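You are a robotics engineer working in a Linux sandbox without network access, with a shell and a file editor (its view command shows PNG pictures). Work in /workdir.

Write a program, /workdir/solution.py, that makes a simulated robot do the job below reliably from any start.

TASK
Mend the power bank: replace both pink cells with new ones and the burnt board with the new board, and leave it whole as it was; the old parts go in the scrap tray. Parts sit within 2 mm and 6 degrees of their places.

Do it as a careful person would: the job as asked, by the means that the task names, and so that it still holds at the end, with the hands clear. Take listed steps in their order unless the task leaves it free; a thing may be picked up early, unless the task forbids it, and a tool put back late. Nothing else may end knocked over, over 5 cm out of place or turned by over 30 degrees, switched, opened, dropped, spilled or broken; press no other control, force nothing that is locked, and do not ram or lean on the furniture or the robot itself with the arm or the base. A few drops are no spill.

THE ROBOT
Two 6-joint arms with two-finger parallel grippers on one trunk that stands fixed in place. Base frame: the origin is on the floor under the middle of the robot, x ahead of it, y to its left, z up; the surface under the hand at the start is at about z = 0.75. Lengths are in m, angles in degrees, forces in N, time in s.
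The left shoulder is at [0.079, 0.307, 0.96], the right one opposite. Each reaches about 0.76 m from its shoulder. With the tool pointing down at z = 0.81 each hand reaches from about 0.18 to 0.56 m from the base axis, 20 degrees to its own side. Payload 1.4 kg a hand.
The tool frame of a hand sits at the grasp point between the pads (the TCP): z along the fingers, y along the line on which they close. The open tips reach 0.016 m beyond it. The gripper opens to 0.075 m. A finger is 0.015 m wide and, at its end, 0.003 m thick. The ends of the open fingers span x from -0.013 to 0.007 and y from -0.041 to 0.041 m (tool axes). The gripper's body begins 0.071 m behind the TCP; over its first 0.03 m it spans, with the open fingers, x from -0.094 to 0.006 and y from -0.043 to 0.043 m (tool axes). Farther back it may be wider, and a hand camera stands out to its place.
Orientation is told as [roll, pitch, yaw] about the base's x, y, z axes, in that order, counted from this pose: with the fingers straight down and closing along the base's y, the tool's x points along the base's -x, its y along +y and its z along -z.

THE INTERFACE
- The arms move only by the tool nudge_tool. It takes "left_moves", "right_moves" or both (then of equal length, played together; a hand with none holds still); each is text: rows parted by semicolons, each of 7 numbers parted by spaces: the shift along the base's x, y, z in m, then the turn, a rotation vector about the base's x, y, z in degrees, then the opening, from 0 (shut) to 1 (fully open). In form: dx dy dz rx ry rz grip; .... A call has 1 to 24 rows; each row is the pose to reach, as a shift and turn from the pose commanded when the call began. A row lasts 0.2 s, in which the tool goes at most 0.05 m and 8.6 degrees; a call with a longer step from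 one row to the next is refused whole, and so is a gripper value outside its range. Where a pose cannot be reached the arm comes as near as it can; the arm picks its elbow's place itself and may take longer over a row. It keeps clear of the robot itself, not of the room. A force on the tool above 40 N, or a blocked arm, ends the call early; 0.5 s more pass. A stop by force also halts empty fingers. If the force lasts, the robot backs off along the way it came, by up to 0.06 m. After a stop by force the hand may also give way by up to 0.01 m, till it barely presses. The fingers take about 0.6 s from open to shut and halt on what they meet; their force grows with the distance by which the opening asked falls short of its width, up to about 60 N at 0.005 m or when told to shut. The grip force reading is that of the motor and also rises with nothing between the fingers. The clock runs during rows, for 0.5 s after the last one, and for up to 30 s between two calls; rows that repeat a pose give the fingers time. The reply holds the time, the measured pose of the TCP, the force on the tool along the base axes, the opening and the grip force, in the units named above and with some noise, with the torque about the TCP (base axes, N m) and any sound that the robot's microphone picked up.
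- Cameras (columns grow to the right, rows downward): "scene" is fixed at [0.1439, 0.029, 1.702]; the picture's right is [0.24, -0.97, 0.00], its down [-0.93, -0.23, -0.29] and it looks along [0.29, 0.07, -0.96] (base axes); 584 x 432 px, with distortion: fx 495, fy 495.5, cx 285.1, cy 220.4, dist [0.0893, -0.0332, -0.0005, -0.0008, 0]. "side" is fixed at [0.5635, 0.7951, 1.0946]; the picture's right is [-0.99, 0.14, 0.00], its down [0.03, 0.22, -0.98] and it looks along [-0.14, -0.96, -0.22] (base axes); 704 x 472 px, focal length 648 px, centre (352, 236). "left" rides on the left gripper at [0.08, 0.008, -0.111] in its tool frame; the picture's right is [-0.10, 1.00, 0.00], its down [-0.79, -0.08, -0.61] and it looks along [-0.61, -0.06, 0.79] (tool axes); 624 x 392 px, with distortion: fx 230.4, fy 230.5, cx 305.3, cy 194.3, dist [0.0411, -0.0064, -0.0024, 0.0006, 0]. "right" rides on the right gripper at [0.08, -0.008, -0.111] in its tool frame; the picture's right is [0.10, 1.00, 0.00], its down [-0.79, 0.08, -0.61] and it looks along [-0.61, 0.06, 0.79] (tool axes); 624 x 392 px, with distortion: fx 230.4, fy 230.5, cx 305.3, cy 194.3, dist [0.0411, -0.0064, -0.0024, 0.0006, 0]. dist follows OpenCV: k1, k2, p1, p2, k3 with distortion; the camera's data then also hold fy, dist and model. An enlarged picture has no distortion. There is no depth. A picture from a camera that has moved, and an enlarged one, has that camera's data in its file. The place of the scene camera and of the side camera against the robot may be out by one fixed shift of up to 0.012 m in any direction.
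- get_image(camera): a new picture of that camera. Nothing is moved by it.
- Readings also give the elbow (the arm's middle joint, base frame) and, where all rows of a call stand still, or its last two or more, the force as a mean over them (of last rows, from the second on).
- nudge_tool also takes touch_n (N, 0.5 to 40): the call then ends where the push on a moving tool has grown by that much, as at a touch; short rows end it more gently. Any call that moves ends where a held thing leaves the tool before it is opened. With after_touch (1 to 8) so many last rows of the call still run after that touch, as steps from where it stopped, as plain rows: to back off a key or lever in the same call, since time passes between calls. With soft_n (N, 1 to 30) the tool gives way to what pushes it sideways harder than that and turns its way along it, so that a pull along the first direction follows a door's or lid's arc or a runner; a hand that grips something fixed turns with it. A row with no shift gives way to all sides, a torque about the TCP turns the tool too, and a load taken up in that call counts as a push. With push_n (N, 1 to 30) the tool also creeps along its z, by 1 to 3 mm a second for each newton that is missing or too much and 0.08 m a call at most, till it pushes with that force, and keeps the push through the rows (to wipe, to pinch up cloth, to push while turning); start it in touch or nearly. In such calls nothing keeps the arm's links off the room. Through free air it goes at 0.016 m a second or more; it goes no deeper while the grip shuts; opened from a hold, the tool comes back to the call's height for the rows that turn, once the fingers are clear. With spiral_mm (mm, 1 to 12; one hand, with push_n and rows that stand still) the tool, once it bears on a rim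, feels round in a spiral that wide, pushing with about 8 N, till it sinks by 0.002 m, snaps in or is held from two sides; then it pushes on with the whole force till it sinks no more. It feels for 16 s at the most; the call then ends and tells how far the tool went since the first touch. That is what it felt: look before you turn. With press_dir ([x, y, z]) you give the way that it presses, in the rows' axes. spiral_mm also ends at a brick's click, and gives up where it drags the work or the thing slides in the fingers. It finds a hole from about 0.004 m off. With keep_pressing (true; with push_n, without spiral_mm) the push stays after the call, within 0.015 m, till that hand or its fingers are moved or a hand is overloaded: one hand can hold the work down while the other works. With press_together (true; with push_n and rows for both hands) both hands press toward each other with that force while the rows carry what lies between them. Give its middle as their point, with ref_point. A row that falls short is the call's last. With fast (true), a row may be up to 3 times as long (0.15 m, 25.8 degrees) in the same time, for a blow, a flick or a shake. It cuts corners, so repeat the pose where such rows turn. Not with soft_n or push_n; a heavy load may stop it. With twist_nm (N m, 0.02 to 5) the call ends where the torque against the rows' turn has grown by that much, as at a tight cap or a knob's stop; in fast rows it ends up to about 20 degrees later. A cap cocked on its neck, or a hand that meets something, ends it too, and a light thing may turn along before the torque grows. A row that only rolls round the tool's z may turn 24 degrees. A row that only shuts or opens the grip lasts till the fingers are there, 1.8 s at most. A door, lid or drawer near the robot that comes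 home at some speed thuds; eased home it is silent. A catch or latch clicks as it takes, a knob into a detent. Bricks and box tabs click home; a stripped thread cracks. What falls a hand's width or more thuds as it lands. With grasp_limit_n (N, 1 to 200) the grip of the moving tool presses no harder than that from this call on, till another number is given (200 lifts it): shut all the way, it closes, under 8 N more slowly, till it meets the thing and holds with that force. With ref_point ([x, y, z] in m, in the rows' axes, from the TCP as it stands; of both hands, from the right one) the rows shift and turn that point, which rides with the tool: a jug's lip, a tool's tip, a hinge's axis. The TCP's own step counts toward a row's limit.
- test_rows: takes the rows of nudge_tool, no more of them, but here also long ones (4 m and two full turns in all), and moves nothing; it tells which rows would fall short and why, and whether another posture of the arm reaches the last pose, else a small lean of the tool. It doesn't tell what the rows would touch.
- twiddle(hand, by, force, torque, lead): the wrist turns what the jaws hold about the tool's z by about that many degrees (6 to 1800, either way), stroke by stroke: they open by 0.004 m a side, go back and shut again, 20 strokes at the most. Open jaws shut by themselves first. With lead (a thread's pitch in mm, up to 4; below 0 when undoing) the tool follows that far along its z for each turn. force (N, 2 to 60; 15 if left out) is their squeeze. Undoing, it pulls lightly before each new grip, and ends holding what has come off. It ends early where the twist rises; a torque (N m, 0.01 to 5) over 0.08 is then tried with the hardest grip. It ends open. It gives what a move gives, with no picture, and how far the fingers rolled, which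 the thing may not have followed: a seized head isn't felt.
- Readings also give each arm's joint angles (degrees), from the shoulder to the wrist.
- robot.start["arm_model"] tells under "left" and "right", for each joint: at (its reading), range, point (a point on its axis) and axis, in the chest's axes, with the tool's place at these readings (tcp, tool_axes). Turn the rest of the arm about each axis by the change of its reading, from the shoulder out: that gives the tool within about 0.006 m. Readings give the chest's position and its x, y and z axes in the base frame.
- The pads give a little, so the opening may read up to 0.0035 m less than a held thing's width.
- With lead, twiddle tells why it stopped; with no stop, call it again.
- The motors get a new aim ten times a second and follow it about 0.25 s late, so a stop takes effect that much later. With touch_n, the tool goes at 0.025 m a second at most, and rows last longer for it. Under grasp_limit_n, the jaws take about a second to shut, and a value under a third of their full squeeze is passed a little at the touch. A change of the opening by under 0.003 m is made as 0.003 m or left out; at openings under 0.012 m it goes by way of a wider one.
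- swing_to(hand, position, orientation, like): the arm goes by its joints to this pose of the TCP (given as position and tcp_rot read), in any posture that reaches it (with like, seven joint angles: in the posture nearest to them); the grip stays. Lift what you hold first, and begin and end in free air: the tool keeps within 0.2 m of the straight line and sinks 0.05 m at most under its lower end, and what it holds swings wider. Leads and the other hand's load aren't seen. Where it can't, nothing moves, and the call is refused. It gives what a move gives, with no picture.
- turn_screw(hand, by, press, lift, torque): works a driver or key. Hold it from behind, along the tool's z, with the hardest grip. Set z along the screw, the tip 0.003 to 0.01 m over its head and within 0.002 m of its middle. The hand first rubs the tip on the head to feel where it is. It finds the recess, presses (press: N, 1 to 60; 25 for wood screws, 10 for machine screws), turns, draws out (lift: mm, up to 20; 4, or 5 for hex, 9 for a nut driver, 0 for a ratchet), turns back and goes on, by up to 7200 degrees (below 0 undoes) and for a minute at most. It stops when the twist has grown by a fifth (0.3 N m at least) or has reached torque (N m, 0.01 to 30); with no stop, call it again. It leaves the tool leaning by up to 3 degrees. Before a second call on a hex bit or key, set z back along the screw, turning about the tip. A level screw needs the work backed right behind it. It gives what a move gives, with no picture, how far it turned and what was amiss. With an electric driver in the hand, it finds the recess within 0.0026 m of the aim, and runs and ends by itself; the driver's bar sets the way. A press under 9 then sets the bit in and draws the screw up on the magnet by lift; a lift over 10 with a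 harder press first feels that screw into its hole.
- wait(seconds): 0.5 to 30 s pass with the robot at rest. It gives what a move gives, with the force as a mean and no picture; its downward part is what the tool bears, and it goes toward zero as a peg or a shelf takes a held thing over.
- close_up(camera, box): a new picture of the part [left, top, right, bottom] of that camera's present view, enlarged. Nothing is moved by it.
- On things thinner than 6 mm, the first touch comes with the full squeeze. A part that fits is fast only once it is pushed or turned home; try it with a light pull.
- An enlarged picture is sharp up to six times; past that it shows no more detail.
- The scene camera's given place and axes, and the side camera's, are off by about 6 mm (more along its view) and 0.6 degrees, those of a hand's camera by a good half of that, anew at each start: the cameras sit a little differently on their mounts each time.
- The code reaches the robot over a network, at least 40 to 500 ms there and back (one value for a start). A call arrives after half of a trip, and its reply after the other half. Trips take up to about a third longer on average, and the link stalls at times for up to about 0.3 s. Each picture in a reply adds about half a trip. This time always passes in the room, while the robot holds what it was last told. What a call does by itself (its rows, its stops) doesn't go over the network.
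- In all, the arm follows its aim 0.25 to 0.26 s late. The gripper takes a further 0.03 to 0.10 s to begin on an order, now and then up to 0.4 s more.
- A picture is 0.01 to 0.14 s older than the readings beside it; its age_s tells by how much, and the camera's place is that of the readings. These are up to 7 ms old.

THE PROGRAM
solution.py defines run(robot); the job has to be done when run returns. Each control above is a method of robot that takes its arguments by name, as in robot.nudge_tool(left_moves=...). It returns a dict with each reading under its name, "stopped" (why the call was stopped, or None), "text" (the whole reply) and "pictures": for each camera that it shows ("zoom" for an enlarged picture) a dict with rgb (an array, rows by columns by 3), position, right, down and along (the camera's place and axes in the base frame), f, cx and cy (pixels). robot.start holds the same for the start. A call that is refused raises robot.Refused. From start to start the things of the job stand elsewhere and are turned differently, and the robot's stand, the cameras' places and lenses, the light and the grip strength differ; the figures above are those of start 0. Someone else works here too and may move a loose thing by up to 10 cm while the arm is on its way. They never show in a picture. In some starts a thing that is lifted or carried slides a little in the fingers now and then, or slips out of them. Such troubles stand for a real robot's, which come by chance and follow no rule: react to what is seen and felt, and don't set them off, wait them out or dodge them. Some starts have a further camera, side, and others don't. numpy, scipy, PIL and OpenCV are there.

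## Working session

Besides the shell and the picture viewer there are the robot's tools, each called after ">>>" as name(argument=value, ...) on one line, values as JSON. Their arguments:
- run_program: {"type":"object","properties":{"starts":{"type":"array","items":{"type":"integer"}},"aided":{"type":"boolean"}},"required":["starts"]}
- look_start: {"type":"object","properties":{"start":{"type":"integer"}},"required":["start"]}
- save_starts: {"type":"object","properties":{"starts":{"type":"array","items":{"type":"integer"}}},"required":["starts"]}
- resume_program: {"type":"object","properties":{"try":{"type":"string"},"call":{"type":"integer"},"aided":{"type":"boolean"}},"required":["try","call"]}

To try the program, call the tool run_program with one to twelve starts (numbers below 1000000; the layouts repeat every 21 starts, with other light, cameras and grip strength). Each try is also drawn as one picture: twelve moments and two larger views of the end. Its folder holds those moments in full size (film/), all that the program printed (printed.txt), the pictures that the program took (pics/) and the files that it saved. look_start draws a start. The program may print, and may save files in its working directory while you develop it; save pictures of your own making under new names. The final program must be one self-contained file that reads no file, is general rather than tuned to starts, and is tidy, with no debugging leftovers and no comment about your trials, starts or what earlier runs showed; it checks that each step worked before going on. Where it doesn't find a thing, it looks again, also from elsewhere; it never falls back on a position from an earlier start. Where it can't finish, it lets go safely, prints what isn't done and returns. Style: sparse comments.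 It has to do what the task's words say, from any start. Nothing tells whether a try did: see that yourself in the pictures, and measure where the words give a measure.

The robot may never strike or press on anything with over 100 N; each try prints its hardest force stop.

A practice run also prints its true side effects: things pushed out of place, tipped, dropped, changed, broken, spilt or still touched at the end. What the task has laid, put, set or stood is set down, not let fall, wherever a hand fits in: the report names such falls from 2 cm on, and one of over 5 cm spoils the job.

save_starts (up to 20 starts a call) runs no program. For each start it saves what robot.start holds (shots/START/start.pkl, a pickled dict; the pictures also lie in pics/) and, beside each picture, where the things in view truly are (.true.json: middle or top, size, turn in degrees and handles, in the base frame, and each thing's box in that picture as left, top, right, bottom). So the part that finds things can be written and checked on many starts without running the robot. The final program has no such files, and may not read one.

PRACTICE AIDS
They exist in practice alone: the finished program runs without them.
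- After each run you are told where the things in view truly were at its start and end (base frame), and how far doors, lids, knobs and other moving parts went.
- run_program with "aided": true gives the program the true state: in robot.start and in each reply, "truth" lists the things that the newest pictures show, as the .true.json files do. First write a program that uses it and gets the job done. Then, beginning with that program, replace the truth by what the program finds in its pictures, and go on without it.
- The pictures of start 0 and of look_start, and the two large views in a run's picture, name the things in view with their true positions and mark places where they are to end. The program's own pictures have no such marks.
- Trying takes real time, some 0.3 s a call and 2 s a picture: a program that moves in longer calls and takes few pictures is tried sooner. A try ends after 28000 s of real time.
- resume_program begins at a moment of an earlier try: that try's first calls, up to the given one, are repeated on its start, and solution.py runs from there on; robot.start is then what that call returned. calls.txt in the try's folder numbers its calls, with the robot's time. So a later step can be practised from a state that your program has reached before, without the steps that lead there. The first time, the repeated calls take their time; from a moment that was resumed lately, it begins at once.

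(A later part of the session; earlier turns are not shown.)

```bash
cd /workdir && cat src/f_sight.py src/b_arm.py
```

```text
# ---------------------------------------------------------------- keeping track of things

def innovation(found, T, prior, noise):
    """What the picture alone says of the step from T to the fitted pose, and how far that can be trusted."""
    covariance = np.linalg.inv(found.info + spread(500, 500, 500, 500))
    miss = covariance @ (found.info + prior) @ gap(found.T, T)
    return miss, covariance * max(1, found.count / 15) + np.diag(noise ** 2)


class Thing:
    """Something on the bench: loose, in a hand, or riding on a base (seated in the case, or in the tray)."""

    def __init__(self, name, kind, shape):
        self.name, self.kind, self.shape = name, kind, shape
        self.rest = TABLE + {"cell": 9 * MM, "board": 6 * MM}.get(kind, 0)
        self.lost, self.width = True, 0.0
        self.base = self.offset = self.seat = self.arm = self.before_camera = self.as_taken = None

    @property
    def in_hand(self):
        return self.arm.mount @ self.before_camera

    def freed(self):
        if self.arm:
            self.arm.load = None
        self.base = self.seat = self.arm = None
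        self.lost = False

    def taken(self, arm, in_hand):
        self.freed()
        self.arm, arm.load, self.width = arm, self, arm.width
        self.before_camera = self.as_taken = inv(arm.mount) @ in_hand

    def rides(self, base, offset, seat=None):
        self.freed()
        self.base, self.offset, self.seat = base, offset, seat


class Sight:
    def __init__(self, robot):
        self.link, self.estimate = Link(robot), Estimate()
        self.arms = {hand: Arm(self.link, self.estimate, hand) for hand in HANDS}
        self.case = Thing("power bank", "case", CASE)
        self.things = []
        self.lenses = {}
        for camera in ("scene",) + HANDS:
            picture = (robot.start.get("pictures") or {}).get(camera)
            if picture is None:
                picture = self.link.call("get_image", camera=camera)["pictures"][camera]
            lens = View(picture)
            if camera in HANDS:
                lens.T = inv(self.arms[camera].reading) @ lens.T
            self.lenses[camera] = lens
        self.estimate.set("scene", self.lenses["scene"].T, sigmas(7, 10, 0.7, 0.7))

    def where(self, thing):
        if thing.arm:
            return thing.arm.T @ thing.in_hand
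        if thing.base:
            return self.where(thing.base) @ thing.offset
        return self.estimate.value[thing]

    def note(self, thing, T, sigma):
        """The thing now lies loose at about T."""
        thing.freed()
        self.estimate.set(thing, T, sigma)
        if thing not in self.things:
            self.things.append(thing)

    def shape_of(self, thing):
        if thing is not self.case:
            return thing.shape
        seated = [t for t in self.things if t.seat]
        shown = [t for t in seated if t.seat == "lid"] or seated
        return CASE.joined([(t.shape, SEATS[t.seat]) for t in shown])

    def place(self, view):
        """Correct the pose that a picture gives for its camera, by the latest knowledge."""
        lens, arm = self.lenses[view.camera].T, self.arms.get(view.camera)
        if arm:
            view.T = fk(arm.hand, ik(arm.hand, view.given @ inv(lens)) + arm.error) @ arm.mount @ lens
        else:
            view.T = self.estimate.value["scene"] @ inv(lens) @ view.given
        return view

    def lens(self, camera):
        """The view of a camera as it stands; it holds no new picture."""
        view, arm = copy.copy(self.lenses[camera]), self.arms.get(camera)
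        view.T = arm.T @ arm.mount @ view.T if arm else self.estimate.value["scene"]
        return view

    def snap(self, camera, points=None, margin=0.01):
        """A new picture from a camera at rest, enlarged to the given points."""
        def take():
            if points is None:
                return View(self.link.call("get_image", camera=camera)["pictures"][camera], camera)
            return View(self.link.call("close_up", camera=camera, box=self.frame(camera, points, margin))["pictures"]["zoom"], camera)

        view = take()
        arm, lens = self.arms.get(camera), self.lenses[camera]
        if arm and norm(apply(arm.reading, lens.eye) - view.eye) > 0.9 * MM:
            arm.rest()
            view = take()
            lens.T = inv(arm.reading) @ view.T
        return self.place(view)

    def frame(self, camera, points, margin):
        lens = self.lens(camera)
        u = lens.project(points)
        scale = lens.f[0] / norm(np.mean(points, 0) - lens.eye)
        low, high = np.maximum(u.min(0) - margin * scale, 0), np.minimum(u.max(0) + margin * scale, lens.size)
        half = lens.size * np.clip(((high - low) / lens.size).max(), max(1 / 6, 0.18 * MM * scale), 1) / 2
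        middle = np.clip((low + high) / 2, half, lens.size - half)
        return [int(v) for v in np.r_[middle - half, middle + half]]

    def blockers(self, thing, T):
        solids = []
        for arm in self.arms.values():
            solids += finger_shape(round(arm.width)).at(arm.T, 1.0 * MM)
        for other in self.things:
            if other is not thing and not other.lost and not (other.seat and thing is self.case):
                there = self.where(other)
                if norm(there[:3, 3] - T[:3, 3]) < 0.16:
                    solids += other.shape.at(there, 0.8 * MM if other.arm else 0.0)
        return solids

    def errors(self, camera, thing):
        """How the filter's unknowns move a thing against the camera."""
        p = self.where(thing)[:3, 3]
        if camera == "scene":
            return {thing: np.eye(6), "scene": -lever(p - self.estimate.value["scene"][:3, 3])}
        arm = self.arms[camera]
        T = arm.T
        A = lever(p - T[:3, 3])
        joints = -A @ jacobian(camera, arm.q) * DEG
        return {thing: np.eye(6), (camera, "zero"): joints, (camera, "play"): joints,
                (camera, "mount"): -A @ np.kron(np.eye(2), T[:3, :3])}

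    def doubt(self, camera, thing):
        return math.sqrt(self.estimate.doubt(self.errors(camera, thing))[:3, :3].trace())

    def measure(self, view, thing, stray=0.2):
        """Fit a loose thing, which may have strayed by so many mm, and tell the filter; True if it was seen."""
        T = self.where(thing)
        self.estimate.fade(thing, np.ones(6), sigmas(stray, 0, 0, stray * 0.7))
        shape, hidden = self.shape_of(thing), self.blockers(thing, T)
        best = None
        for extra in (1.0, 6.0):
            doubt = 2 * self.estimate.doubt(self.errors(view.camera, thing)) + np.diag(sigmas(extra, 1, 0.4, extra) ** 2)
            prior = np.linalg.inv(doubt)
            found = fit(view, shape, T, prior, hidden, reach=min(0.035, 1.7 * math.sqrt(doubt[:3, :3].trace()) + MM),
                        swing=min(15.0, 2 * math.sqrt(doubt[5, 5]) / DEG + 1))
            if found.count >= 25 and found.merit >= (best[0].merit + 0.08 if best else 0.5):
                best = found, prior
                if found.merit >= 0.62:
                    break
        if best:
            self.learn(view, thing, *best)
        return best is not None

    def learn(self, view, thing, found, prior):
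        T = self.where(thing)
        parts = self.errors(view.camera, thing)
        far = norm(T[:3, 3] - view.eye)
        miss, noise = innovation(found, T, prior, sigmas(0.1 + 0.6 * far, 0.15 + 1.5 * far, 0.4, 0.1))
        step = gap(found.T, T)
        shift, swing = norm(step[:3]) / MM, norm(step[3:]) / DEG + 0.3
        for odd, moved in ((14, sigmas(shift, 0, 0, swing)), (22, sigmas(0, shift, swing, 0))):
            if miss @ np.linalg.solve(self.estimate.doubt(parts) + noise, miss) > odd:
                self.estimate.fade(thing, np.ones(6), moved)
        self.estimate.update(parts, miss, noise)
        self.place(view)

    def look(self, camera, thing, stray=0.2):
        """Measure a thing, and what the camera's hand holds, in a new picture."""
        T = self.where(thing)
        points = apply(T, self.shape_of(thing).corners)
        load = self.arms[camera].load if camera in HANDS else None
        if load and norm(self.where(load)[:3, 3] - T[:3, 3]) < 0.08:
            points = np.vstack([points, apply(self.where(load), load.shape.corners)])
        else:
            load = None
        view = self.snap(camera, points, 0.006 + 2 * self.doubt(camera, thing) + 2 * stray * MM)
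        if load:
            self.measure_held(view, load)
        return self.measure(view, thing, stray)

    def measure_held(self, view, thing):
        """Fit a thing between the fingers, where it may have slid; True if it was seen there."""
        tool = thing.arm.T
        T = tool @ thing.arm.mount @ thing.as_taken
        axes = np.kron(np.eye(2), tool[:3, :3])
        firm, slid = (axes @ np.diag(np.r_[np.array([slide, 0.8, slide]) * MM, np.array([1.5, pitch, 1.5]) * DEG] ** 2) @ axes.T
                      for slide, pitch in ((1.2, 0.8), (5.0, 8.0)))
        hidden = self.blockers(thing, T)
        for doubt, reach in ((3 * firm, 3.5 * MM), (slid, 12 * MM)):
            prior = np.linalg.inv(doubt)
            found = fit(view, thing.shape, T, prior, hidden, reach=reach, swing=2)
            if found.merit >= 0.55 and found.count >= 20:
                break
        else:
            return False
        miss, noise = innovation(found, T, prior, sigmas(0.15, 0.15, 0.4, 0.2))
        doubt = firm if miss @ np.linalg.solve(firm + noise, miss) < 14 else slid
        thing.before_camera = inv(tool @ thing.arm.mount) @ nudged(T, doubt @ np.linalg.solve(doubt + noise, miss))
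        if doubt is slid:
            thing.as_taken = thing.before_camera
        return True

    def see_fingers(self, arm):
        """Find how the hand's camera sits, from the outline of the fingers."""
        key = arm.hand, "mount"
        shape = finger_shape(round(arm.width, 1))
        view = self.snap(arm.hand, apply(arm.T, [(0.004, y, z) for y in (-0.05, 0.05) for z in (0.016, -0.03)]))
        view.T = inv(arm.T) @ view.T
        doubt = self.estimate.doubt({key: np.eye(6)})
        prior = np.linalg.inv(doubt + np.diag(sigmas(0.3, 0.3, 0.1, 0.1) ** 2))
        outline = Shape(shape.parts, shape.solids[-1:])
        found = fit(view, outline, np.eye(4), prior, reach=2.5 * math.sqrt(doubt[1, 1]) + 2 * MM, swing=0)
        if found.share < 0.6:
            return False
        self.estimate.update({key: -np.eye(6)}, *innovation(found, np.eye(4), prior, sigmas(0.2, 0.2, 0.3, 0.3)))
        return True

    def overview(self, camera):
        """A whole picture, with the tone that the mat has in it."""
        view = self.snap(camera)
        P = grid((0.22, 0.7), (-0.32, 0.36), TABLE, 6 * MM).reshape(-1, 3)
        keep = view.shows(P)
        for arm in self.arms.values():
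            for solid in finger_shape(round(arm.width)).at(arm.T, 3 * MM):
                keep &= ~solid.hides(view.eye, P)
        view.mat = usual_tone(tones(view.sample(view.project(P[keep] if keep.sum() > 50 else P)[None], 1.0))[0])
        return view

    def spot(self, view, thing, window):
        """Search a window of an overview for a thing and make sure of it close up; True if it was found."""
        shape = self.shape_of(thing)
        twins = [self.where(t) for t in self.things if t.shape is thing.shape and t is not thing and not t.lost]

        def fresh(T):
            return all(norm((T - twin)[:2, 3]) > 0.014 for twin in twins)

        height, tilt = {"cell": (3, 5), "board": (6, 2), "clip": (2, 2), "lid": (1.5, 1)}.get(thing.kind, (0.3, 0.2))
        prior = spread(10, height + 4, tilt + (1 if view.camera == "scene" else 3), 10)
        starts = list(filter(fresh, candidates(view, shape, thing.rest, window)))
        for _ in range(4):
            if not starts:
                break
            lead = starts[0]
            group = [T for T in starts if norm((T - lead)[:2, 3]) < 0.025][:2] + [lead @ F for F in reversals(shape)]
            starts = [T for T in starts if norm((T - lead)[:2, 3]) >= 0.025]
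            zoom = self.snap(view.camera, apply(np.array(group), shape.corners).reshape(-1, 3), 0.015)
            zoom.mat = view.mat
            found, T = max(((fit(zoom, shape, T, prior, self.blockers(thing, T), 9 * MM, 10), T) for T in group),
                           key=lambda pair: pair[0].merit + 0.4 * painted(zoom, shape, pair[0].T))
            paint = painted(zoom, shape, found.T)
            if found.merit >= 0.5 and found.count >= 25 and fresh(found.T) and paint > max(0.3, 1.05 - found.merit):
                self.note(thing, T, sigmas(40, height, tilt, 15))
                self.learn(zoom, thing, found, prior)
                self.place(view)
                return True
        return False


# ---------------------------------------------------------------- the arms

DOWN = np.diag([-1.0, 1.0, -1.0, 1.0])
WRIST = np.array([-0.044, 0.0, -0.1663])
UPPER, FORE, NECK, BEND = 0.264, 0.2522, 0.074, 13.77
LIMITS = np.array([[-148, 173], [-88, 118], [2, 175], [-88, 88], [2, 178], [-118, 118]], float)
STIFFNESS = np.array([80, 80, 80, 10, 10, 10.0]) * DEG
FRICTION = np.array([0.14, 0.30, 0.15, 0.13, 0.22, 0.2])
OPEN, TIP, MOST_OVERSHOOT = 75.0, 16.0, 0.12
PARK = np.array([-12.0, -20, 88, 84, 90, 0])


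def root(hand):
    return np.array([0.06, 0.3 * SIDE[hand], 0.96])


def ik(hand, T):
    """Joint angles for tool poses; out of reach, the arm comes out straight."""
    side = SIDE[hand]
    x, y, z = np.moveaxis(T[..., :3, 3] + T[..., :3, :3] @ WRIST - root(hand), -1, 0)
    heading = np.arctan2(y, x) / DEG
    M = turn(2, -heading) @ T @ DOWN
    pitch, roll = np.arctan2(M[..., 0, 2], M[..., 2, 2]), np.arctan2(M[..., 1, 0], M[..., 1, 1])
    lean = -np.arcsin(np.clip(M[..., 1, 2], -1, 1))
    r, z = np.hypot(x, y) - 0.02 + NECK * np.sin(pitch), z + NECK * np.cos(pitch)
    d = np.hypot(r, z)
    e = np.arccos(np.clip((d * d - UPPER ** 2 - FORE ** 2) / (2 * UPPER * FORE), -1, 1))
    shoulder = 90 - (np.arctan2(z, r) + np.arctan2(FORE * np.sin(e), UPPER + FORE * np.cos(e))) / DEG
    elbow = BEND + e / DEG
    return np.stack([-side * heading, shoulder, elbow, 180 + pitch / DEG - shoulder - elbow,
                     90 + side * lean / DEG, side * roll / DEG], -1)


def links(hand, q):
    """Tool pose, the joints' places and the joints' axes."""
    side = SIDE[hand]
    q = np.moveaxis(np.asarray(q, float), -1, 0)
    A = turn(2, -side * q[0])
    ahead, across, up = (A[..., :3, i] for i in range(3))
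    pitch = q[1] + q[2] + q[3]
    places = [root(hand) + 0 * up]
    for length, rise in ((0.02, 0 * pitch), (UPPER, 90 - q[1]), (FORE, 90 + BEND - q[1] - q[2]), (NECK, 90 - pitch)):
        places.append(places[-1] + length * (ahead * np.cos(rise * DEG)[..., None] + up * np.sin(rise * DEG)[..., None]))
    B = A @ turn(1, pitch - 180)
    T = B @ turn(0, side * (q[4] - 90)) @ turn(2, side * q[5]) @ DOWN
    T[..., :3, 3] = places[-1] - T[..., :3, :3] @ WRIST
    axes = [-side * up, across, across, across, side * B[..., :3, 0], -side * T[..., :3, 2]]
    return T, np.stack(places + places[-1:], -2), np.stack(axes, -2)


def fk(hand, q):
    return links(hand, q)[0]


def jacobian(hand, q):
    T, places, axes = links(hand, q)
    return np.vstack([np.cross(axes, T[:3, 3] - places).T, axes.T])


def bend(hand, q, force):
    """How far the soft joints must be aimed beyond q for the tool to press with a force."""
    T, places, axes = links(hand, q)
    return np.cross(axes, T[..., None, :3, 3] - places) @ force / STIFFNESS


def overshoot(hand, q, aim):
    return np.linalg.norm(fk(hand, aim)[..., :3, 3] - fk(hand, q)[..., :3, 3], axis=-1)


def posture_cost(q):
    """Grows as joints near their limits or the elbow nears straight."""
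    room = np.minimum(q - LIMITS[:, 0] - (0, 0, 30, 0, 0, 0), LIMITS[:, 1] - q + (0, 0, 0, 8, 0, 0))
    return (4 * np.maximum(0, 1.5 - room / 12) ** 2 + 5 * np.maximum(0, 6 - room) + 8 * np.maximum(0, q - LIMITS[:, 1])).sum(-1)


def between(A, B, t):
    return nudged(A, t * gap(B, A))


class Estimate:
    """One Kalman filter for the arms' errors, the cameras' mounts and the places of things."""

    def __init__(self):
        self.P = np.zeros((0, 0))
        self.value, self.slot = {}, {}

    def set(self, key, value, sigma):
        if key not in self.slot:
            self.slot[key] = slice(len(self.P), len(self.P) + 6)
            self.P = np.pad(self.P, (0, 6))
        self.value[key] = value
        self.fade(key, np.zeros(6), sigma)

    def fade(self, key, keep, sigma):
        s = self.slot[key]
        self.P[s] *= keep[:, None]
        self.P[:, s] *= keep
        self.P[s, s] += np.diag(np.square(sigma))

    def matrix(self, parts):
        H = np.zeros((6, len(self.P)))
        for key, block in parts.items():
            H[:, self.slot[key]] = block
        return H

    def doubt(self, parts):
        H = self.matrix(parts)
        return H @ self.P @ H.T

    def update(self, parts, miss, noise):
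        H = self.matrix(parts)
        K = self.P @ H.T @ np.linalg.inv(H @ self.P @ H.T + noise)
        step = K @ miss
        keep = np.eye(len(self.P)) - K @ H
        self.P = keep @ self.P @ keep.T + K @ noise @ K.T
        for key, s in self.slot.items():
            v = self.value[key]
            self.value[key] = nudged(v, step[s]) if v.ndim == 2 else v + step[s]


def sigmas(shift, height, tilt, yaw):
    return np.array([shift * MM, shift * MM, height * MM, tilt * DEG, tilt * DEG, yaw * DEG])


def lever(r):
    """Takes a small motion to the same motion about a point r further on."""
    A = np.eye(6)
    A[:3, 3:] = np.cross(r, np.eye(3))
    return A


class Link:
    """The robot, its latest readings, and how many more catches were heard to open than to close."""

    def __init__(self, robot):
        self.robot = robot
        self.now = dict(robot.start)
        self.unsnapped = 0

    def call(self, name, **arguments):
        try:
            reply = getattr(self.robot, name)(**arguments)
        except self.robot.Refused as refusal:
            raise Trouble("%s was refused: %s" % (name, refusal))
        self.now.update(reply)
        heard = " ".join(line for line in reply.get("text", "").splitlines() if line.startswith("heard"))
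        self.unsnapped += heard.count("pop") - heard.count("snap")
        return reply


class Arm:
    PLAY = np.array([0.14, 0.08, 0.08, 0.12, 0.12, 0.12])
    PLAY_SPAN = np.array([0.3, 4, 4, 4, 2, 2])

    def __init__(self, link, estimate, hand):
        self.link, self.estimate, self.hand = link, estimate, hand
        self.opening, self.aim, self.lag, self.load = OPEN, self.joints, np.zeros(6), None
        estimate.set((hand, "zero"), np.zeros(6), [1.2, 1.2, 1.2, 2.5, 1.5, 2.0])
        estimate.set((hand, "play"), np.zeros(6), self.PLAY)
        estimate.set((hand, "mount"), np.eye(4), sigmas(4, 4, 0.4, 0.4))

    @property
    def reading(self):
        now = self.link.now
        R = Rotation.from_euler("xyz", now[self.hand + "_tcp_rot"], degrees=True).as_matrix()
        return pose(now[self.hand + "_position"], R) @ DOWN

    @property
    def joints(self):
        return ik(self.hand, self.reading)

    @property
    def error(self):
        return self.estimate.value[self.hand, "zero"] + self.estimate.value[self.hand, "play"]

    @property
    def q(self):
        return self.joints + self.error

    @property
    def T(self):
        return fk(self.hand, self.q)

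    @property
    def mount(self):
        return self.estimate.value[self.hand, "mount"]

    @property
    def width(self):
        return self.link.now[self.hand + "_gripper_width"] / MM

    @property
    def force(self):
        """The force that the soft joints put on what the tool touches."""
        J = jacobian(self.hand, self.joints)[:3]
        torque = (self.aim - self.joints) * STIFFNESS
        w = 1 / (FRICTION * STIFFNESS)
        return np.linalg.lstsq((J * w).T, torque * w, rcond=None)[0]

    def joints_for(self, T):
        return ik(self.hand, T) - self.error

    def above(self, T, height):
        """The pose so many mm over T, drawn towards the shoulder if the arm would be too straight."""
        T = shifted(T, UP * height * MM)
        back = unit((root(self.hand) - T[:3, 3]) * (1, 1, 0))
        for _ in range(int(height / 4)):
            if self.joints_for(T)[2] < 39:
                T = shifted(T, back * MM)
        return T

    def rest(self):
        self.link.call("wait", seconds=0.5)

    def settle(self):
        """Make the commanded pose known again by aiming at the pose that is read."""
        now = self.link.now
        aim = self.joints
        with contextlib.suppress(Trouble):
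            self.link.call("swing_to", hand=self.hand, position=list(now[self.hand + "_position"]),
                           orientation=list(now[self.hand + "_tcp_rot"]), like=list(now[self.hand + "_joint angles"]))
        self.aim = aim

    def play(self, aims):
        """Run through joint aims, one row each."""
        before, stopped = self.joints, None
        for i in range(0, len(aims), 18):
            start = fk(self.hand, self.aim)
            rows = [np.r_[gap(fk(self.hand, q), start) / np.repeat([1, DEG], 3), self.opening / OPEN]
                    for q in aims[i:i + 18]]
            text = "; ".join(" ".join("%.6f" % v for v in row) for row in rows)
            reply = self.link.call("nudge_tool", **{self.hand + "_moves": text})
            self.aim = aims[i:i + 18][-1]
            stopped = reply["stopped"] or ("out of reach" if "out of reach" in reply["text"] else None)
            if stopped:
                self.settle()
                break
        keep = np.exp(-np.abs(self.joints - before) / self.PLAY_SPAN)
        self.estimate.value[self.hand, "play"] *= keep
        self.estimate.fade((self.hand, "play"), keep, self.PLAY * np.sqrt(1 - keep ** 2))
        if self.load and self.opening == 0 and self.width < self.load.width - 5:
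            raise Trouble("the %s slipped from the fingers" % self.load.name)
        if stopped:
            raise Trouble("the %s arm was stopped: %s" % (self.hand, stopped))

    def glide(self, corners, step=0.03, least=3):
        """Move the aim through joint-space corners, easing in and out."""
        knots = [self.aim]
        for corner in corners:
            knots += list(np.linspace(knots[-1], np.clip(corner, *LIMITS.T), 9)[1:])
        poses = [fk(self.hand, q) for q in knots]
        moves = np.array([gap(b, a) for a, b in zip(poses, poses[1:])])
        turns = np.maximum(np.linalg.norm(moves[:, 3:], axis=1) / DEG, np.abs(np.diff(knots, axis=0)).max(1))
        rows = np.maximum(np.linalg.norm(moves[:, :3], axis=1) / step, turns / min(6.5, step / 0.0035))
        way = np.r_[0, np.cumsum(rows + 1e-9)]
        count = max(least, math.ceil(way[-1]) + 2)
        speed = np.minimum(np.minimum(np.arange(1, count + 1), np.arange(count, 0, -1)), 3)
        stops = np.cumsum(speed) / speed.sum() * way[-1]
        self.play(list(np.array([np.interp(stops, way, column) for column in np.array(knots).T]).T))

    def move(self, T, step=0.012):
        """Take the tool along a straight line to T, leading the joints by their friction."""
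        start = self.T
        if posture_cost(self.joints_for(T)) > 70:
            raise Trouble("a pose is out of reach")
        count = 1 + int(norm(gap(T, start)[:3]) / 0.01)
        path = [self.joints_for(between(start, T, (i + 1) / count)) for i in range(count)]
        self.lag = np.clip((path[-1] - self.joints) / 0.5, -1, 1) * FRICTION
        self.glide([q + self.lag for q in path], step)

    def creep(self, T, gain=0.6):
        """A short step to T that makes up for how the joints have been trailing their aim."""
        self.lag += gain * (self.aim - self.joints - self.lag)
        self.glide([self.joints_for(T) + self.lag], 0.004, 2)

    def press(self, newtons):
        """Bear down on what the tool touches."""
        q = self.joints
        lead = bend(self.hand, q, -newtons * UP)
        self.glide([q + lead * min(1, MOST_OVERSHOOT / overshoot(self.hand, q, q + lead))], 0.012)

    def relax(self):
        self.press(2)
        self.glide([self.joints], 0.02)

    def grip(self, opening):
        self.opening = min(OPEN, max(0.0, opening))
        self.play([self.aim] * 3)
```

```bash
cd /workdir && cat src/a_geom.py src/d_shapes.py src/e_colour.py; cat build.sh devhook.py
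```

```text
"""Mend the power bank: open it, swap both cells and the board, and close it again."""
import contextlib
import copy
import functools
import itertools
import math

import cv2
import numpy as np
from scipy import ndimage
from scipy.spatial import ConvexHull
from scipy.spatial.transform import Rotation

MM = 1e-3
DEG = math.pi / 180
HANDS = ("left", "right")
SIDE = {"left": 1, "right": -1}
UP = np.array([0.0, 0.0, 1.0])


class Trouble(Exception):
    """A step did not work out."""


class Missing(Trouble):
    """A thing is not where it was thought to be."""

    def __init__(self, thing):
        super().__init__("the %s is not to be seen" % thing.name)
        thing.lost = True


# ---------------------------------------------------------------- poses

def rot(vector):
    return cv2.Rodrigues(np.asarray(vector, float).reshape(3, 1))[0]


def rotvec(R):
    return Rotation.from_matrix(R[:3, :3]).as_rotvec()


def pose(p=(0, 0, 0), R=None):
    T = np.eye(4)
    T[:3, 3] = p
    if R is not None:
        T[:3, :3] = R[:3, :3]
    return T


def turn(axis, degrees):
    a = np.multiply(degrees, DEG)
    i, j = (axis + 1) % 3, (axis + 2) % 3
    T = np.broadcast_to(np.eye(4), a.shape + (4, 4)).copy()
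    T[..., i, i] = T[..., j, j] = np.cos(a)
    T[..., i, j], T[..., j, i] = -np.sin(a), np.sin(a)
    return T


def flat(x, y, z, yaw):
    x, y, z, yaw = np.broadcast_arrays(x, y, z, yaw)
    return shifted(turn(2, yaw), np.stack([x, y, z], -1))


def inv(T):
    return pose(-T[:3, :3].T @ T[:3, 3], T[:3, :3].T)


def apply(T, P):
    """Points moved by a pose, or by each of many poses."""
    return np.asarray(P, float) @ np.swapaxes(T[..., :3, :3], -1, -2) + (T[:3, 3] if T.ndim == 2 else T[..., None, :3, 3])


def shifted(T, d):
    T = T.copy()
    T[..., :3, 3] += d
    return T


def nudged(T, step):
    return pose(T[:3, 3] + step[:3], rot(step[3:]) @ T[:3, :3])


def gap(A, B):
    """Shift and turn, in outer axes, that take B to A."""
    return np.r_[A[:3, 3] - B[:3, 3], rotvec(A[:3, :3] @ B[:3, :3].T)]


def yaw_of(T):
    return math.atan2(T[1, 0], T[0, 0]) / DEG


def tilt_of(T):
    return math.acos(min(1.0, max(-1.0, T[2, 2]))) / DEG


def wrap(degrees):
    return (degrees + 180) % 360 - 180


def norm(v):
    return float(np.linalg.norm(v))


def unit(v):
    v = np.asarray(v, float)
    return v / np.maximum(np.linalg.norm(v, axis=-1, keepdims=True), 1e-12)


def ramp(value, low, high):
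    return np.clip((value - low) / (high - low), 0, 1)


class Solid:
    """A convex body, as corners and half-spaces."""

    def __init__(self, corners, planes=None):
        self.corners = np.asarray(corners, float)
        if planes is None:
            planes = np.unique(ConvexHull(self.corners).equations.round(6), axis=0)
        self.planes = planes

    def at(self, T, grow=0.0):
        n = self.planes[:, :3] @ T[:3, :3].T
        return Solid(apply(T, self.corners), np.c_[n, self.planes[:, 3] - n @ T[:3, 3] - grow])

    def distance(self, P):
        return (P @ self.planes[:, :3].T + self.planes[:, 3]).max(axis=-1)

    def hides(self, eye, P, slack=0.4 * MM):
        ray = P - eye
        start = self.planes[:, :3] @ eye + self.planes[:, 3]
        rate = ray @ self.planes[:, :3].T
        rate[np.abs(rate) < 1e-12] = 1e-12
        t = -start / rate
        enter = np.where(rate < 0, t, 0).max(axis=1)
        leave = np.where(rate > 0, t, 1).min(axis=1)
        return (np.minimum(leave, 1) - enter) * np.linalg.norm(ray, axis=1) > slack


def block(x, y, z):
    """A box from its spans in mm."""
    return Solid(np.array(list(itertools.product(x, y, z))) * MM)


def prism(profile, y):
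    return Solid(np.array([(x, side, z) for x, z in profile for side in y]) * MM)


def rod(x, radius):
    a = np.arange(12) * math.pi / 6
    return Solid(np.array([(e, radius * math.cos(t), radius * math.sin(t)) for e in x for t in a]) * MM)


# ---------------------------------------------------------------- what the things look like (mm)

TABLE = 0.75
PINK, RED, GREEN = (0.8, -0.3, 0.0), (1.0, -0.5, -0.5), (-0.6, 1.0, -0.4)
YELLOW, BLUE, BROWN = (0.3, 0.7, -1.0), (-1.0, 0.0, 1.0), (0.9, 0.3, -0.8)


def both(make):
    return [make(1), make(-1)]


def span(a, b, side):
    return tuple(sorted((a * side, b * side)))


@functools.lru_cache(None)
def finger_shape(width):
    front = np.array([(4.1, 2.67, 16), (4.57, 7.57, -12.1), (4.96, 18.95, -40)])
    back = np.array([(-6.1, 0, 16), (-19.1, 0, 1.6), (-31.2, 0, -18)])
    lines, solids = [], []
    for s in (1, -1):
        def put(P):
            return (np.asarray(P, float) + (0, width / 2, 0)) * (1, s, 1)
        for i in (0, 1):
            lines.append(edge(*put(front[i:i + 2]), (0, s, 0), DARK, 1.5))
            if width > 40:
                lines.append(edge(*put(back[i:i + 2]), (0, -s, 0), DARK, 1.5, 0.5))
        lines.append(edge(*put([(4.1, 0, 16), (4.1, 1.6, 16)]), (0.7, 0, 0.7), DARK, 0.4, 2))
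        for ends in (((16, -6, 2.7), (-12, -34, 7.6)), ((-12, -34, 7.6), (-62, -96, 27))):
            solids.append(Solid(put([(x, y, z) for z, rear, thick in ends for x in (5, rear) for y in (0, thick)]) * MM))
    solids.append(block((-96, 12), (-50, 50), (-200, -68)))
    return Shape([Marks(*lines)], solids)


def cell_shape(colour, band, hue):
    drum = Drum(9, [(-31.7, 23.6, colour), (23.6, 31, RED)], [(-31.7, -1, colour), (23.6, 1, band), (31, 1, RED)])
    return Shape([drum], [rod((-31.7, 31), 8.8)], [(hue, (-31, 23), (-8, 8)), ("red", (24, 32), (-8, 8))])


def board_shape(card, hue):
    plate = block((-10.5, 10.5), (-22.5, 22.5), (0, 1.8))
    shells = both(lambda s: block((-10.7, 2.6), span(8.4, 21.2, s), (1.8, 7.8)))
    parts = [Facets(plate, card, 1.5)] + [Facets(solid, LIGHT, 1.5, skip=("z", "x")) for solid in shells]
    parts += both(lambda s: patch([(-10.7, y * s, z) for y, z in ((8.9, 2.2), (20.7, 2.2), (20.7, 6.9), (8.9, 6.9))], DARK, 1.5))
    chips = [block((3, 10), (-3.5, 3.5), (1.6, 6)), block((-11, -5), (-4, 4), (1.6, 4.5))]
    paint = [(hue, (3, 10.5), (-22, 22)), (hue, (-5, 3), (-8, 8))] + both(lambda s: ("pale", (-10, 2), span(9, 21, s)))
    return Shape(parts, [plate] + chips + shells, paint)


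def case_shape():
    profile = np.array([(32.7, 2), (36.5, 2), (36.5, 17.7), (34.1, 17.7), (32.7, 15.5)])
    parts = [patch(oblong((42.6, 60.2), (-21.6, 21.6), 26.5), LIGHT, 2.0, -0.5),
             patch([(-64.7, y, z) for y, z in ((-28.5, 0), (28.5, 0), (28.5, 8), (-28.5, 8))], DARK, 1.5, facing=(-1, 0, 0))]
    parts += both(lambda s: patch([(x, 28.5 * s, z) for x, z in ((-64.7, 0), (38, 0), (38, 8), (-64.7, 8))], DARK, 3.0, 0.7,
                                  facing=(0, s, 0)))
    solids = [block((-64.5, -62.5), (-28, 28), (0, 8)), block((-64.5, 38), (-28, 28), (0, 2)),
              prism([(38, 0), (66, 0), (66, 24), (63, 26.4), (41, 26.4), (38, 24)], (-28.5, 28.5))]
    for y in (16, -16):
        plus, minus = (prism(profile * (s, 1), (y - 6, y + 6)) for s in (1, -1))
        solids += [plus, minus, block((-64.5, 38), span(26.4, 28.3, y / 16), (0, 8))]
        parts += [Facets(plus, RED, 1.2, skip=("z",)), Facets(prism(profile[2:] * (-1, 1), (y - 6, y + 6)), LIGHT, 0.7),
                  patch(oblong((-22.5, -17.9), (y + 1, y + 4.6), 3.2), LIGHT, 1.0),
                  patch(oblong((20.6, 22.6), (y - 4.5, y + 4.5), 3.2), RED, 1.0)]
    return Shape(parts, solids, [("dark", (39, 66), (-28, 28))])


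def clip_shape():
    plate, stem = block((-6.7, 6.7), (-25.1, 25.1), (12.4, 13.9)), block((-6.8, 6.8), (-5.3, 5.3), (0, 12.4))
    lips = both(lambda s: block((-6.7, 6.7), span(23.8, 25.1, s), (9.4, 12.4)))
    return Shape([Facets(plate, YELLOW, 1.5)] + [Facets(solid, YELLOW, 1.5, skip=("Z",)) for solid in [stem] + lips],
                 [plate, stem] + lips, [("yellow", (-6.7, 6.7), (-25, 25))])


def lid_shape():
    body = block((-51.7, 51.7), (-28.7, 28.7), (0, 17.6))
    return Shape([Facets(body, LIGHT, shaded=True, skip=("xz", "Xz")),
                  patch([(38, -8.2, 17.6), (38, 8.2, 17.6), (48, 0, 17.6)], DARK, 1.5)],
                 [body], [("white", (-51, 51), (-28, 28))])


def tray_shape():
    walls = (both(lambda s: block(span(45.5, 50, s), (-62.5, 62.5), (0, 30)))
             + both(lambda s: block((-50, 50), span(58, 62.5, s), (0, 30))))
    body = block((-50, 50), (-62.5, 62.5), (0, 30))
    return Shape([Facets(body, RED, 3.0, skip=("xy", "xY", "Xy", "XY"))], walls, [("red", (-50, 50), (-62, 62))], walls)


CASE, CLIP, LID, TRAY = case_shape(), clip_shape(), lid_shape(), tray_shape()
OLD_CELL, NEW_CELL = cell_shape(PINK, (0, 0.3, 0.7), "pink"), cell_shape(GREEN, (-0.7, 0.7, 0), "green")
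OLD_BOARD, NEW_BOARD = board_shape(BROWN, "brown"), board_shape(BLUE, "navy")
SEATS = {"lid": pose((-0.0139, 0, 0.0087)), "clip": pose((0, 0, 0.0098)), "board": pose((-0.0504, 0, 0.0087)),
         "left cell": pose((0.0002, 0.016, 0.0129)), "right cell": pose((0.0002, -0.016, 0.0129))}


# ---------------------------------------------------------------- spotting things by their colours

HUES = {
    "green": lambda r, b, light: ramp(np.minimum(-r, -b), 0.1, 0.35),
    "red": lambda r, b, light: ramp(np.minimum(r, r - b), 0.35, 0.7),
    "pink": lambda r, b, light: ramp(np.minimum(r, r + b + 0.08), 0.1, 0.22) * ramp(light, -0.2, 0.15) * ramp(r, 0.8, 0.6),
    "yellow": lambda r, b, light: ramp(-b - r, 0.25, 0.55) * ramp(r, -0.2, 0.0),
    "blue": lambda r, b, light: ramp(b - r, 0.05, 0.5) * ramp(b, -0.05, 0.15),
    "navy": lambda r, b, light: ramp(b - r, 0.05, 0.4) * ramp(b, -0.05, 0.15) * ramp(light, 0.8, 0.35),
    "brown": lambda r, b, light: ramp(-b, 0.17, 0.35) * ramp(r, -0.1, 0.05) * ramp(light, 0.6, 0.3),
    "white": lambda r, b, light: ramp(light, 0.3, 0.6) * ramp(np.hypot(r - 0.06, b + 0.12), 0.25, 0.15),
    "pale": lambda r, b, light: ramp(light, 0.05, 0.45),
    "dark": lambda r, b, light: ramp(-light, 0.1, 0.4),
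}


def tones(rgb):
    """Redness, blueness and lightness, on log scales."""
    r, g, b = np.moveaxis(np.log(rgb + 6), -1, 0)
    return np.stack([r - g, b - g, (r + g + b) / 3], -1)


def usual_tone(samples):
    """The commonest tone among the darker samples: that of the bench mat."""
    dim = samples[samples[:, 2] <= np.percentile(samples[:, 2], 75)]
    dim = dim[::1 + len(dim) // 1500]
    near = np.linalg.norm(dim[:, None, :2] - dim[:, :2], axis=-1) < 0.035
    return np.median(dim[near[near.sum(1).argmax()]], 0)


def hue_at(view, hue, P):
    """How much of a hue a view shows at a grid of points."""
    tone = tones(view.sample(view.project(P), 0.6)) - view.mat
    return (HUES[hue](*np.moveaxis(tone, -1, 0)) * view.shows(P)).astype(np.float32)


def grid(x, y, z, step):
    X, Y = np.meshgrid(np.arange(*x, step), np.arange(*y, step), indexing="ij")
    return np.stack([X, Y, np.full_like(X, z)], -1)


def stencil(paint, yaw, step, alone):
    """Weights that favour a hue on these patches and, with alone, its absence round them."""
    half = math.ceil((max(math.hypot(np.abs(x).max(), np.abs(y).max()) for _, x, y in paint) + 7) * MM / step)
    P = grid(*[(-half * step, (half + 0.5) * step)] * 2, 0.0, step) @ turn(2, yaw)[:3, :3] / MM
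    out = np.min([np.maximum(np.abs(P[..., 0] - np.mean(x)) - np.ptp(x) / 2, np.abs(P[..., 1] - np.mean(y)) - np.ptp(y) / 2)
                  for _, x, y in paint], axis=0)
    inner, ring = ramp(out, 1, -1), ramp(np.abs(out - 4.5), 3.5, 2)
    return (inner / inner.sum() - alone * ring / ring.sum()).astype(np.float32)


def hue_shares(shape):
    areas = {}
    for hue, x, y in shape.paint:
        areas[hue] = areas.get(hue, 0) + np.ptp(x) * np.ptp(y)
    return {hue: area ** 0.5 / sum(a ** 0.5 for a in areas.values()) for hue, area in areas.items()}


def reversals(shape):
    """Half turns that a shape may be mistaken by: about its middle, and about its largest patch."""
    _, x, y = max(shape.paint, key=lambda patch: np.ptp(patch[1]) * np.ptp(patch[2]))
    return [turn(2, 180)] + [flat(sum(x) * MM, sum(y) * MM, 0, 180)] * (abs(sum(x)) > 20)


def candidates(view, shape, z, window, count=14):
    """The level poses in a window of the bench at which a view shows a shape's colours best."""
    step = 2 * MM if norm(shape.high - shape.low) < 0.09 else 3 * MM
    P = grid(*window, z + 0.8 * shape.high[2], step)
    yaws = np.arange(0, 360, 10)
    score = np.ones((len(yaws),) + P.shape[:2], np.float32)
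    shares = hue_shares(shape)
    for hue, share in shares.items():
        image, paint = hue_at(view, hue, P), [p for p in shape.paint if p[0] == hue]
        main = hue == max(shares, key=shares.get)
        for i, yaw in enumerate(yaws):
            match = cv2.filter2D(image, -1, stencil(paint, yaw, step, main), borderType=cv2.BORDER_CONSTANT)
            score[i] *= (np.maximum(match, 0) + (0 if main else 0.1)) ** share
    tops = np.argwhere((score == ndimage.maximum_filter(score, (9, 9, 9), mode=("wrap", "nearest", "nearest"))) & (score > 0.22))
    tops = tops[np.argsort(-score[tuple(tops.T)])[:count]]
    return [flat(*P[i, j, :2], z, yaws[k]) for k, i, j in tops]


def painted(view, shape, T):
    """How well a view bears out a shape's paint at T."""
    total, shares = 1.0, hue_shares(shape)
    for hue, share in shares.items():
        P = np.vstack([grid(np.multiply(x, MM), np.multiply(y, MM), 0.7 * shape.high[2], 1.5 * MM).reshape(-1, 3)
                       for name, x, y in shape.paint if name == hue])
        total *= max(hue_at(view, hue, apply(T, P)[None]).mean(), 0.25 * (share < max(shares.values()))) ** share
    return total


def bottle_votes(view, ground):
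    """For each place on the bench: how much a bottle's label, blue over green, shows above it."""
    towards = np.arctan2(*np.moveaxis((view.eye - ground)[..., 1::-1], -1, 0))
    votes = 0
    for a in np.linspace(-0.9, 0.9, 7):
        P = ground + 0.04 * np.stack([np.cos(towards + a), np.sin(towards + a), 0 * towards], -1)
        votes += np.minimum(hue_at(view, "blue", P + 0.193 * UP), hue_at(view, "green", P + 0.168 * UP)) / 7
    return votes
#!/bin/sh
# build.sh final | dev ['python line']
cd /workdir
case $1 in
final) cat src/*.py > solution.py;;
dev) cat src/*.py devhook.py > solution.py; echo "$2" >> solution.py;;
esac
python3 -c "import ast;ast.parse(open('solution.py').read())"
python3 -m pyflakes solution.py 2>/dev/null | head


# ======== DEV ONLY
import pickle, os, time, sys, io, traceback
np.set_printoptions(precision=1, suppress=True, linewidth=170)
S6 = np.array([1e3] * 3 + [1 / DEG] * 3)
DEV = {"n": 0, "calls": 0, "pics": 0, "log": None, "t0": time.time()}
def L(*a):
    if DEV["log"] is None: DEV["log"] = open("log.txt", "w", 1)
    DEV["log"].write(" ".join(" ".join(str(x).split()) if isinstance(x, np.ndarray) else str(x) for x in a) + "\n")
def dev_draw(view, shape, T, hid):
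    im = (255 * (np.clip(view.rgb[:, :, ::-1], 0, 255) / 255) ** .65).astype(np.uint8).copy()
    rows = shape.outline(view, T, hid)
    if len(rows):
        n, found, clear = find_edges(view, T, rows, 2.5)
        u = view.project(apply(T, rows[:, :3])); miss = np.abs((n * (found - u)).sum(1))
        for a, m, c in zip(u, miss, clear):
            cv2.circle(im, tuple(int(v) for v in np.round(a * 8)), 8, (0, 255, 0) if m < 1.3 and c > .3 else (255, 0, 255), -1, cv2.LINE_AA, 3)
    return im
class Pick(pickle.Pickler):
    def persistent_id(self, o):
        if o is DEV.get("robot"): return "robot"
        if isinstance(o, type) and globals().get(o.__name__) is o and o.__module__ == __name__: return o.__name__
        if isinstance(o, Shape):
            for k, v in globals().items():
                if v is o: return k
class Unpick(pickle.Unpickler):
    def persistent_load(self, k): return DEV.get("robot") if k == "robot" else globals()[k]
def dump(o, f):
    with open(f, "wb") as h: Pick(h).dump(o)
def undump(f): return Unpick(open(f, "rb")).load()
_fit = fit
def fit(view, shape, T, prior, hidden_by=(), reach=3 * MM, swing=3.0):
    r = _fit(view, shape, T, prior, hidden_by, reach, swing)
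    if not DEV.get("robot"): return r
    DEV["n"] += 1
    fr = sys._getframe(1)
    if fr.f_code.co_name.startswith("<"): fr = fr.f_back
    th = fr.f_locals.get("thing"); name = fr.f_code.co_name.replace("measure_", "").replace("measure", "m") + ":" + (th.name if th else "")
    im = dev_draw(view, shape, r.T, hidden_by)
    cv2.putText(im, "%d %s %.2f" % (DEV["n"], name, r.merit), (3, 14), 0, .5, (0, 255, 255))
    cv2.imwrite("f%04d.jpg" % DEV["n"], im, [1, 80])
    L("    f%d" % DEV["n"], view.camera[0], name, "%.2f" % r.merit, r.count, (gap(r.T, T) * S6).round(1))
    if DEV.get("keep"):
        v = copy.copy(view); v.smooth = {}; v.rgb = cv2.imencode(".png", view.rgb.astype(np.uint8))[1]
        dump(dict(name=name, v=v, T0=T, T=r.T, prior=prior, reach=reach, swing=swing, h=list(hidden_by), shape=th and th.shape,
                  seats=[(t.shape, t.seat) for t in DEV["job"].sight.things if t.seat]), "f%04d.pkl" % DEV["n"])
    return r
_call = Link.call
def call(self, name, **a):
    r = _call(self, name, **a); DEV["calls"] += 1; DEV["pics"] += name in ("close_up", "get_image")
    if r.get("truth"): DEV["truth"] = r["truth"]
    known = ("stops so far", "clock", "left_", "right_", "chest", "left joints", "right joints")
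    extra = [l for l in r.get("text", "").splitlines() if not l.startswith(known)] if name not in ("close_up", "get_image") else []
    if name == "wait": L("    wait")
    if extra or r.get("stopped"): L("  >> c%d" % DEV["calls"], name, r.get("stopped") or "", *[e[:150] for e in extra if not e.startswith("stopped")])
    return r
Link.call = call
def true(name): return [t for t in DEV.get("truth") or [] if t["name"] == name]
NAMES = {"power bank": "power bank case", "lid": "white power bank lid", "cell clip": "yellow cell clip", "new cell": "new green cell", "scrap tray": "red scrap tray"}
def true_of(th):
    p = DEV["job"].sight.where(th)[:3, 3]; ts = true(NAMES.get(th.name, th.name))
    return min(ts, key=lambda t: norm(p - t["centre"])) if ts else None
def true_off(th, seat):
    c, t = true_of(DEV["job"].case), true_of(th)
    if not (c and t): return ""
    mid = (th.shape.low + th.shape.high) / 2 * (0, 0, 1)
    return "TRUE %s yaw %d tilt %d" % (((apply(inv(flat(*c["centre"][:2], TABLE, c["yaw"])), t["centre"]) - apply(SEATS[seat], mid)) * 1e3).round(0), wrap(t["yaw"] - c["yaw"]), t["tilt"])
def say(x):
    if isinstance(x, Thing): return x.name
    if isinstance(x, Arm): return x.hand
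    if isinstance(x, Leg): return "[%s cost %.1f %s tilt %.0f roll %.0f %s %s %.0f]" % (x.arm.hand, x.cost, "AB"[int(x.grasp[0, 0] > 0)], np.degrees(np.arcsin(x.grasp[0, 2] * np.sign(x.grasp[0, 0]))), np.degrees(np.arctan2(x.roll[2, 1], x.roll[1, 1])), "last" if x.last else "mat", (x.target[:2, 3] * 1e3).round(), yaw_of(x.target))
    if isinstance(x, np.ndarray) and x.shape == (4, 4): return "%s %.0f" % ((x[:2, 3] * 1e3).round(), yaw_of(x))
    return x if isinstance(x, str) else ""
def logged(cls, name):
    f = getattr(cls, name)
    def g(self, *a, **k):
        if DEV.get("robot") and name != "carry": L("%s c%d" % (name.upper(), DEV["calls"]), *map(say, a))
        try: return f(self, *a, **k)
        except Trouble as e:
            if not getattr(e, "told", 0): L("  !! c%d" % DEV["calls"], e); e.told = 1
            raise
    setattr(cls, name, g)
for n in ("carry", "find", "pick_up", "pull_out", "hold_case", "set_down", "put_in", "recover", "push_again", "lay_aside"):
    if hasattr(Job, n): logged(Job, n)
def load_off(arm):
    s = DEV["job"].sight; th = arm.load
    if not th: return ""
    seat = min(SEATS, key=lambda k: norm(gap(s.where(s.case) @ SEATS[k], s.where(th))[:3]) + (th.kind not in k))
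    g = gap(inv(s.where(s.case)) @ s.where(th), SEATS[seat]) * S6
    return g if norm(g[:3]) < 30 else "z %.1f" % ((s.where(th)[2, 3] - TABLE) * 1e3)
_press = Arm.press
def press(self, n):
    z = self.T; a = load_off(self); _press(self, n)
    if n > 2: L("  press %.0f" % n, a, "->", load_off(self) if self.load and self.load.kind != "case" else gap(self.T, z) * S6, "over %.0f" % (overshoot(self.hand, self.joints, self.aim) * 1e3))
Arm.press = press
_grip = Arm.grip
def grip(self, o): _grip(self, o); L("  grip %.0f -> %.1f" % (o, self.width))
Arm.grip = grip
_descend = Job.descend
def descend(self, arm, goal, *a, **k):
    r = _descend(self, arm, goal, *a, **k); G = goal(); e = gap(arm.T, G) * S6; R = turn(2, yaw_of(G @ DOWN))[:3, :3]
    L("  down", np.r_[e[:3] @ R, e[3:] @ R], "q", arm.joints.round(0), "F", arm.force); return r
Job.descend = descend
_way = Room.way
def way(self, arm, end):
    p = _way(self, arm, end)
    if DEV.get("robot"): L("  way", arm.hand, "cost %.1f" % self.crowding(*balls(arm.hand, p, arm.opening)).max(), "top %.0f" % ((fk(arm.hand, p)[:, 2, 3].max() - TABLE) * 1e3))
    return p
Room.way = way
_put = Job.put_in
def put_in(self, part, seat):
    try: _put(self, part, seat)
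    finally: L("  ", true_off(part, seat))
Job.put_in = put_in
_step = Job.step
def save_state(job, f):
    job.link.now.pop("pictures", None); job.link.now.pop("truth", None)
    for v in job.sight.lenses.values(): v.rgb = None; v.smooth = {}
    job.__dict__.pop("survey", None); dump(job, f)
def step(self):
    save_state(self, "s%04d.pkl" % DEV["calls"])
    if DEV.get("until") and DEV["until"](self): return False
    return _step(self)
Job.step = step
def report(job):
    for th in job.sight.things:
        if not th.lost:
            t = true_of(th); T = job.sight.where(th)
            L("AT", th.name, th.seat or "", (T[:3, 3] * 1e3).round(), round(yaw_of(T)), *(("err", (T[:2, 3] - t["centre"][:2]) * 1e3, round(wrap(yaw_of(T) - t["yaw"]))) if t else ()))
    L("BOTTLE", None if job.room.bottle is None else job.room.bottle * 1e3)
    print("troubles", open("log.txt").read().count("!!"), "calls", DEV["calls"], "pics", DEV["pics"], "real %.0f cpu %.0f" % (time.time() - DEV["t0"], time.process_time()))
def run(robot):
    DEV["robot"] = robot; DEV["truth"] = robot.start.get("truth")
    try:
        if DEV.get("resume"):
            job = DEV["job"] = undump(DEV["resume"]); job.link.now.update(robot.start); DEV["calls"] = int(DEV["resume"][-8:-4]); job.survey = lambda: None; DEV.get("exp", Job.mend)(job)
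        else:
            job = DEV["job"] = Job(robot); job.mend()
    except Exception:
        L(traceback.format_exc()); print(traceback.format_exc()[-400:])
    report(job)
```

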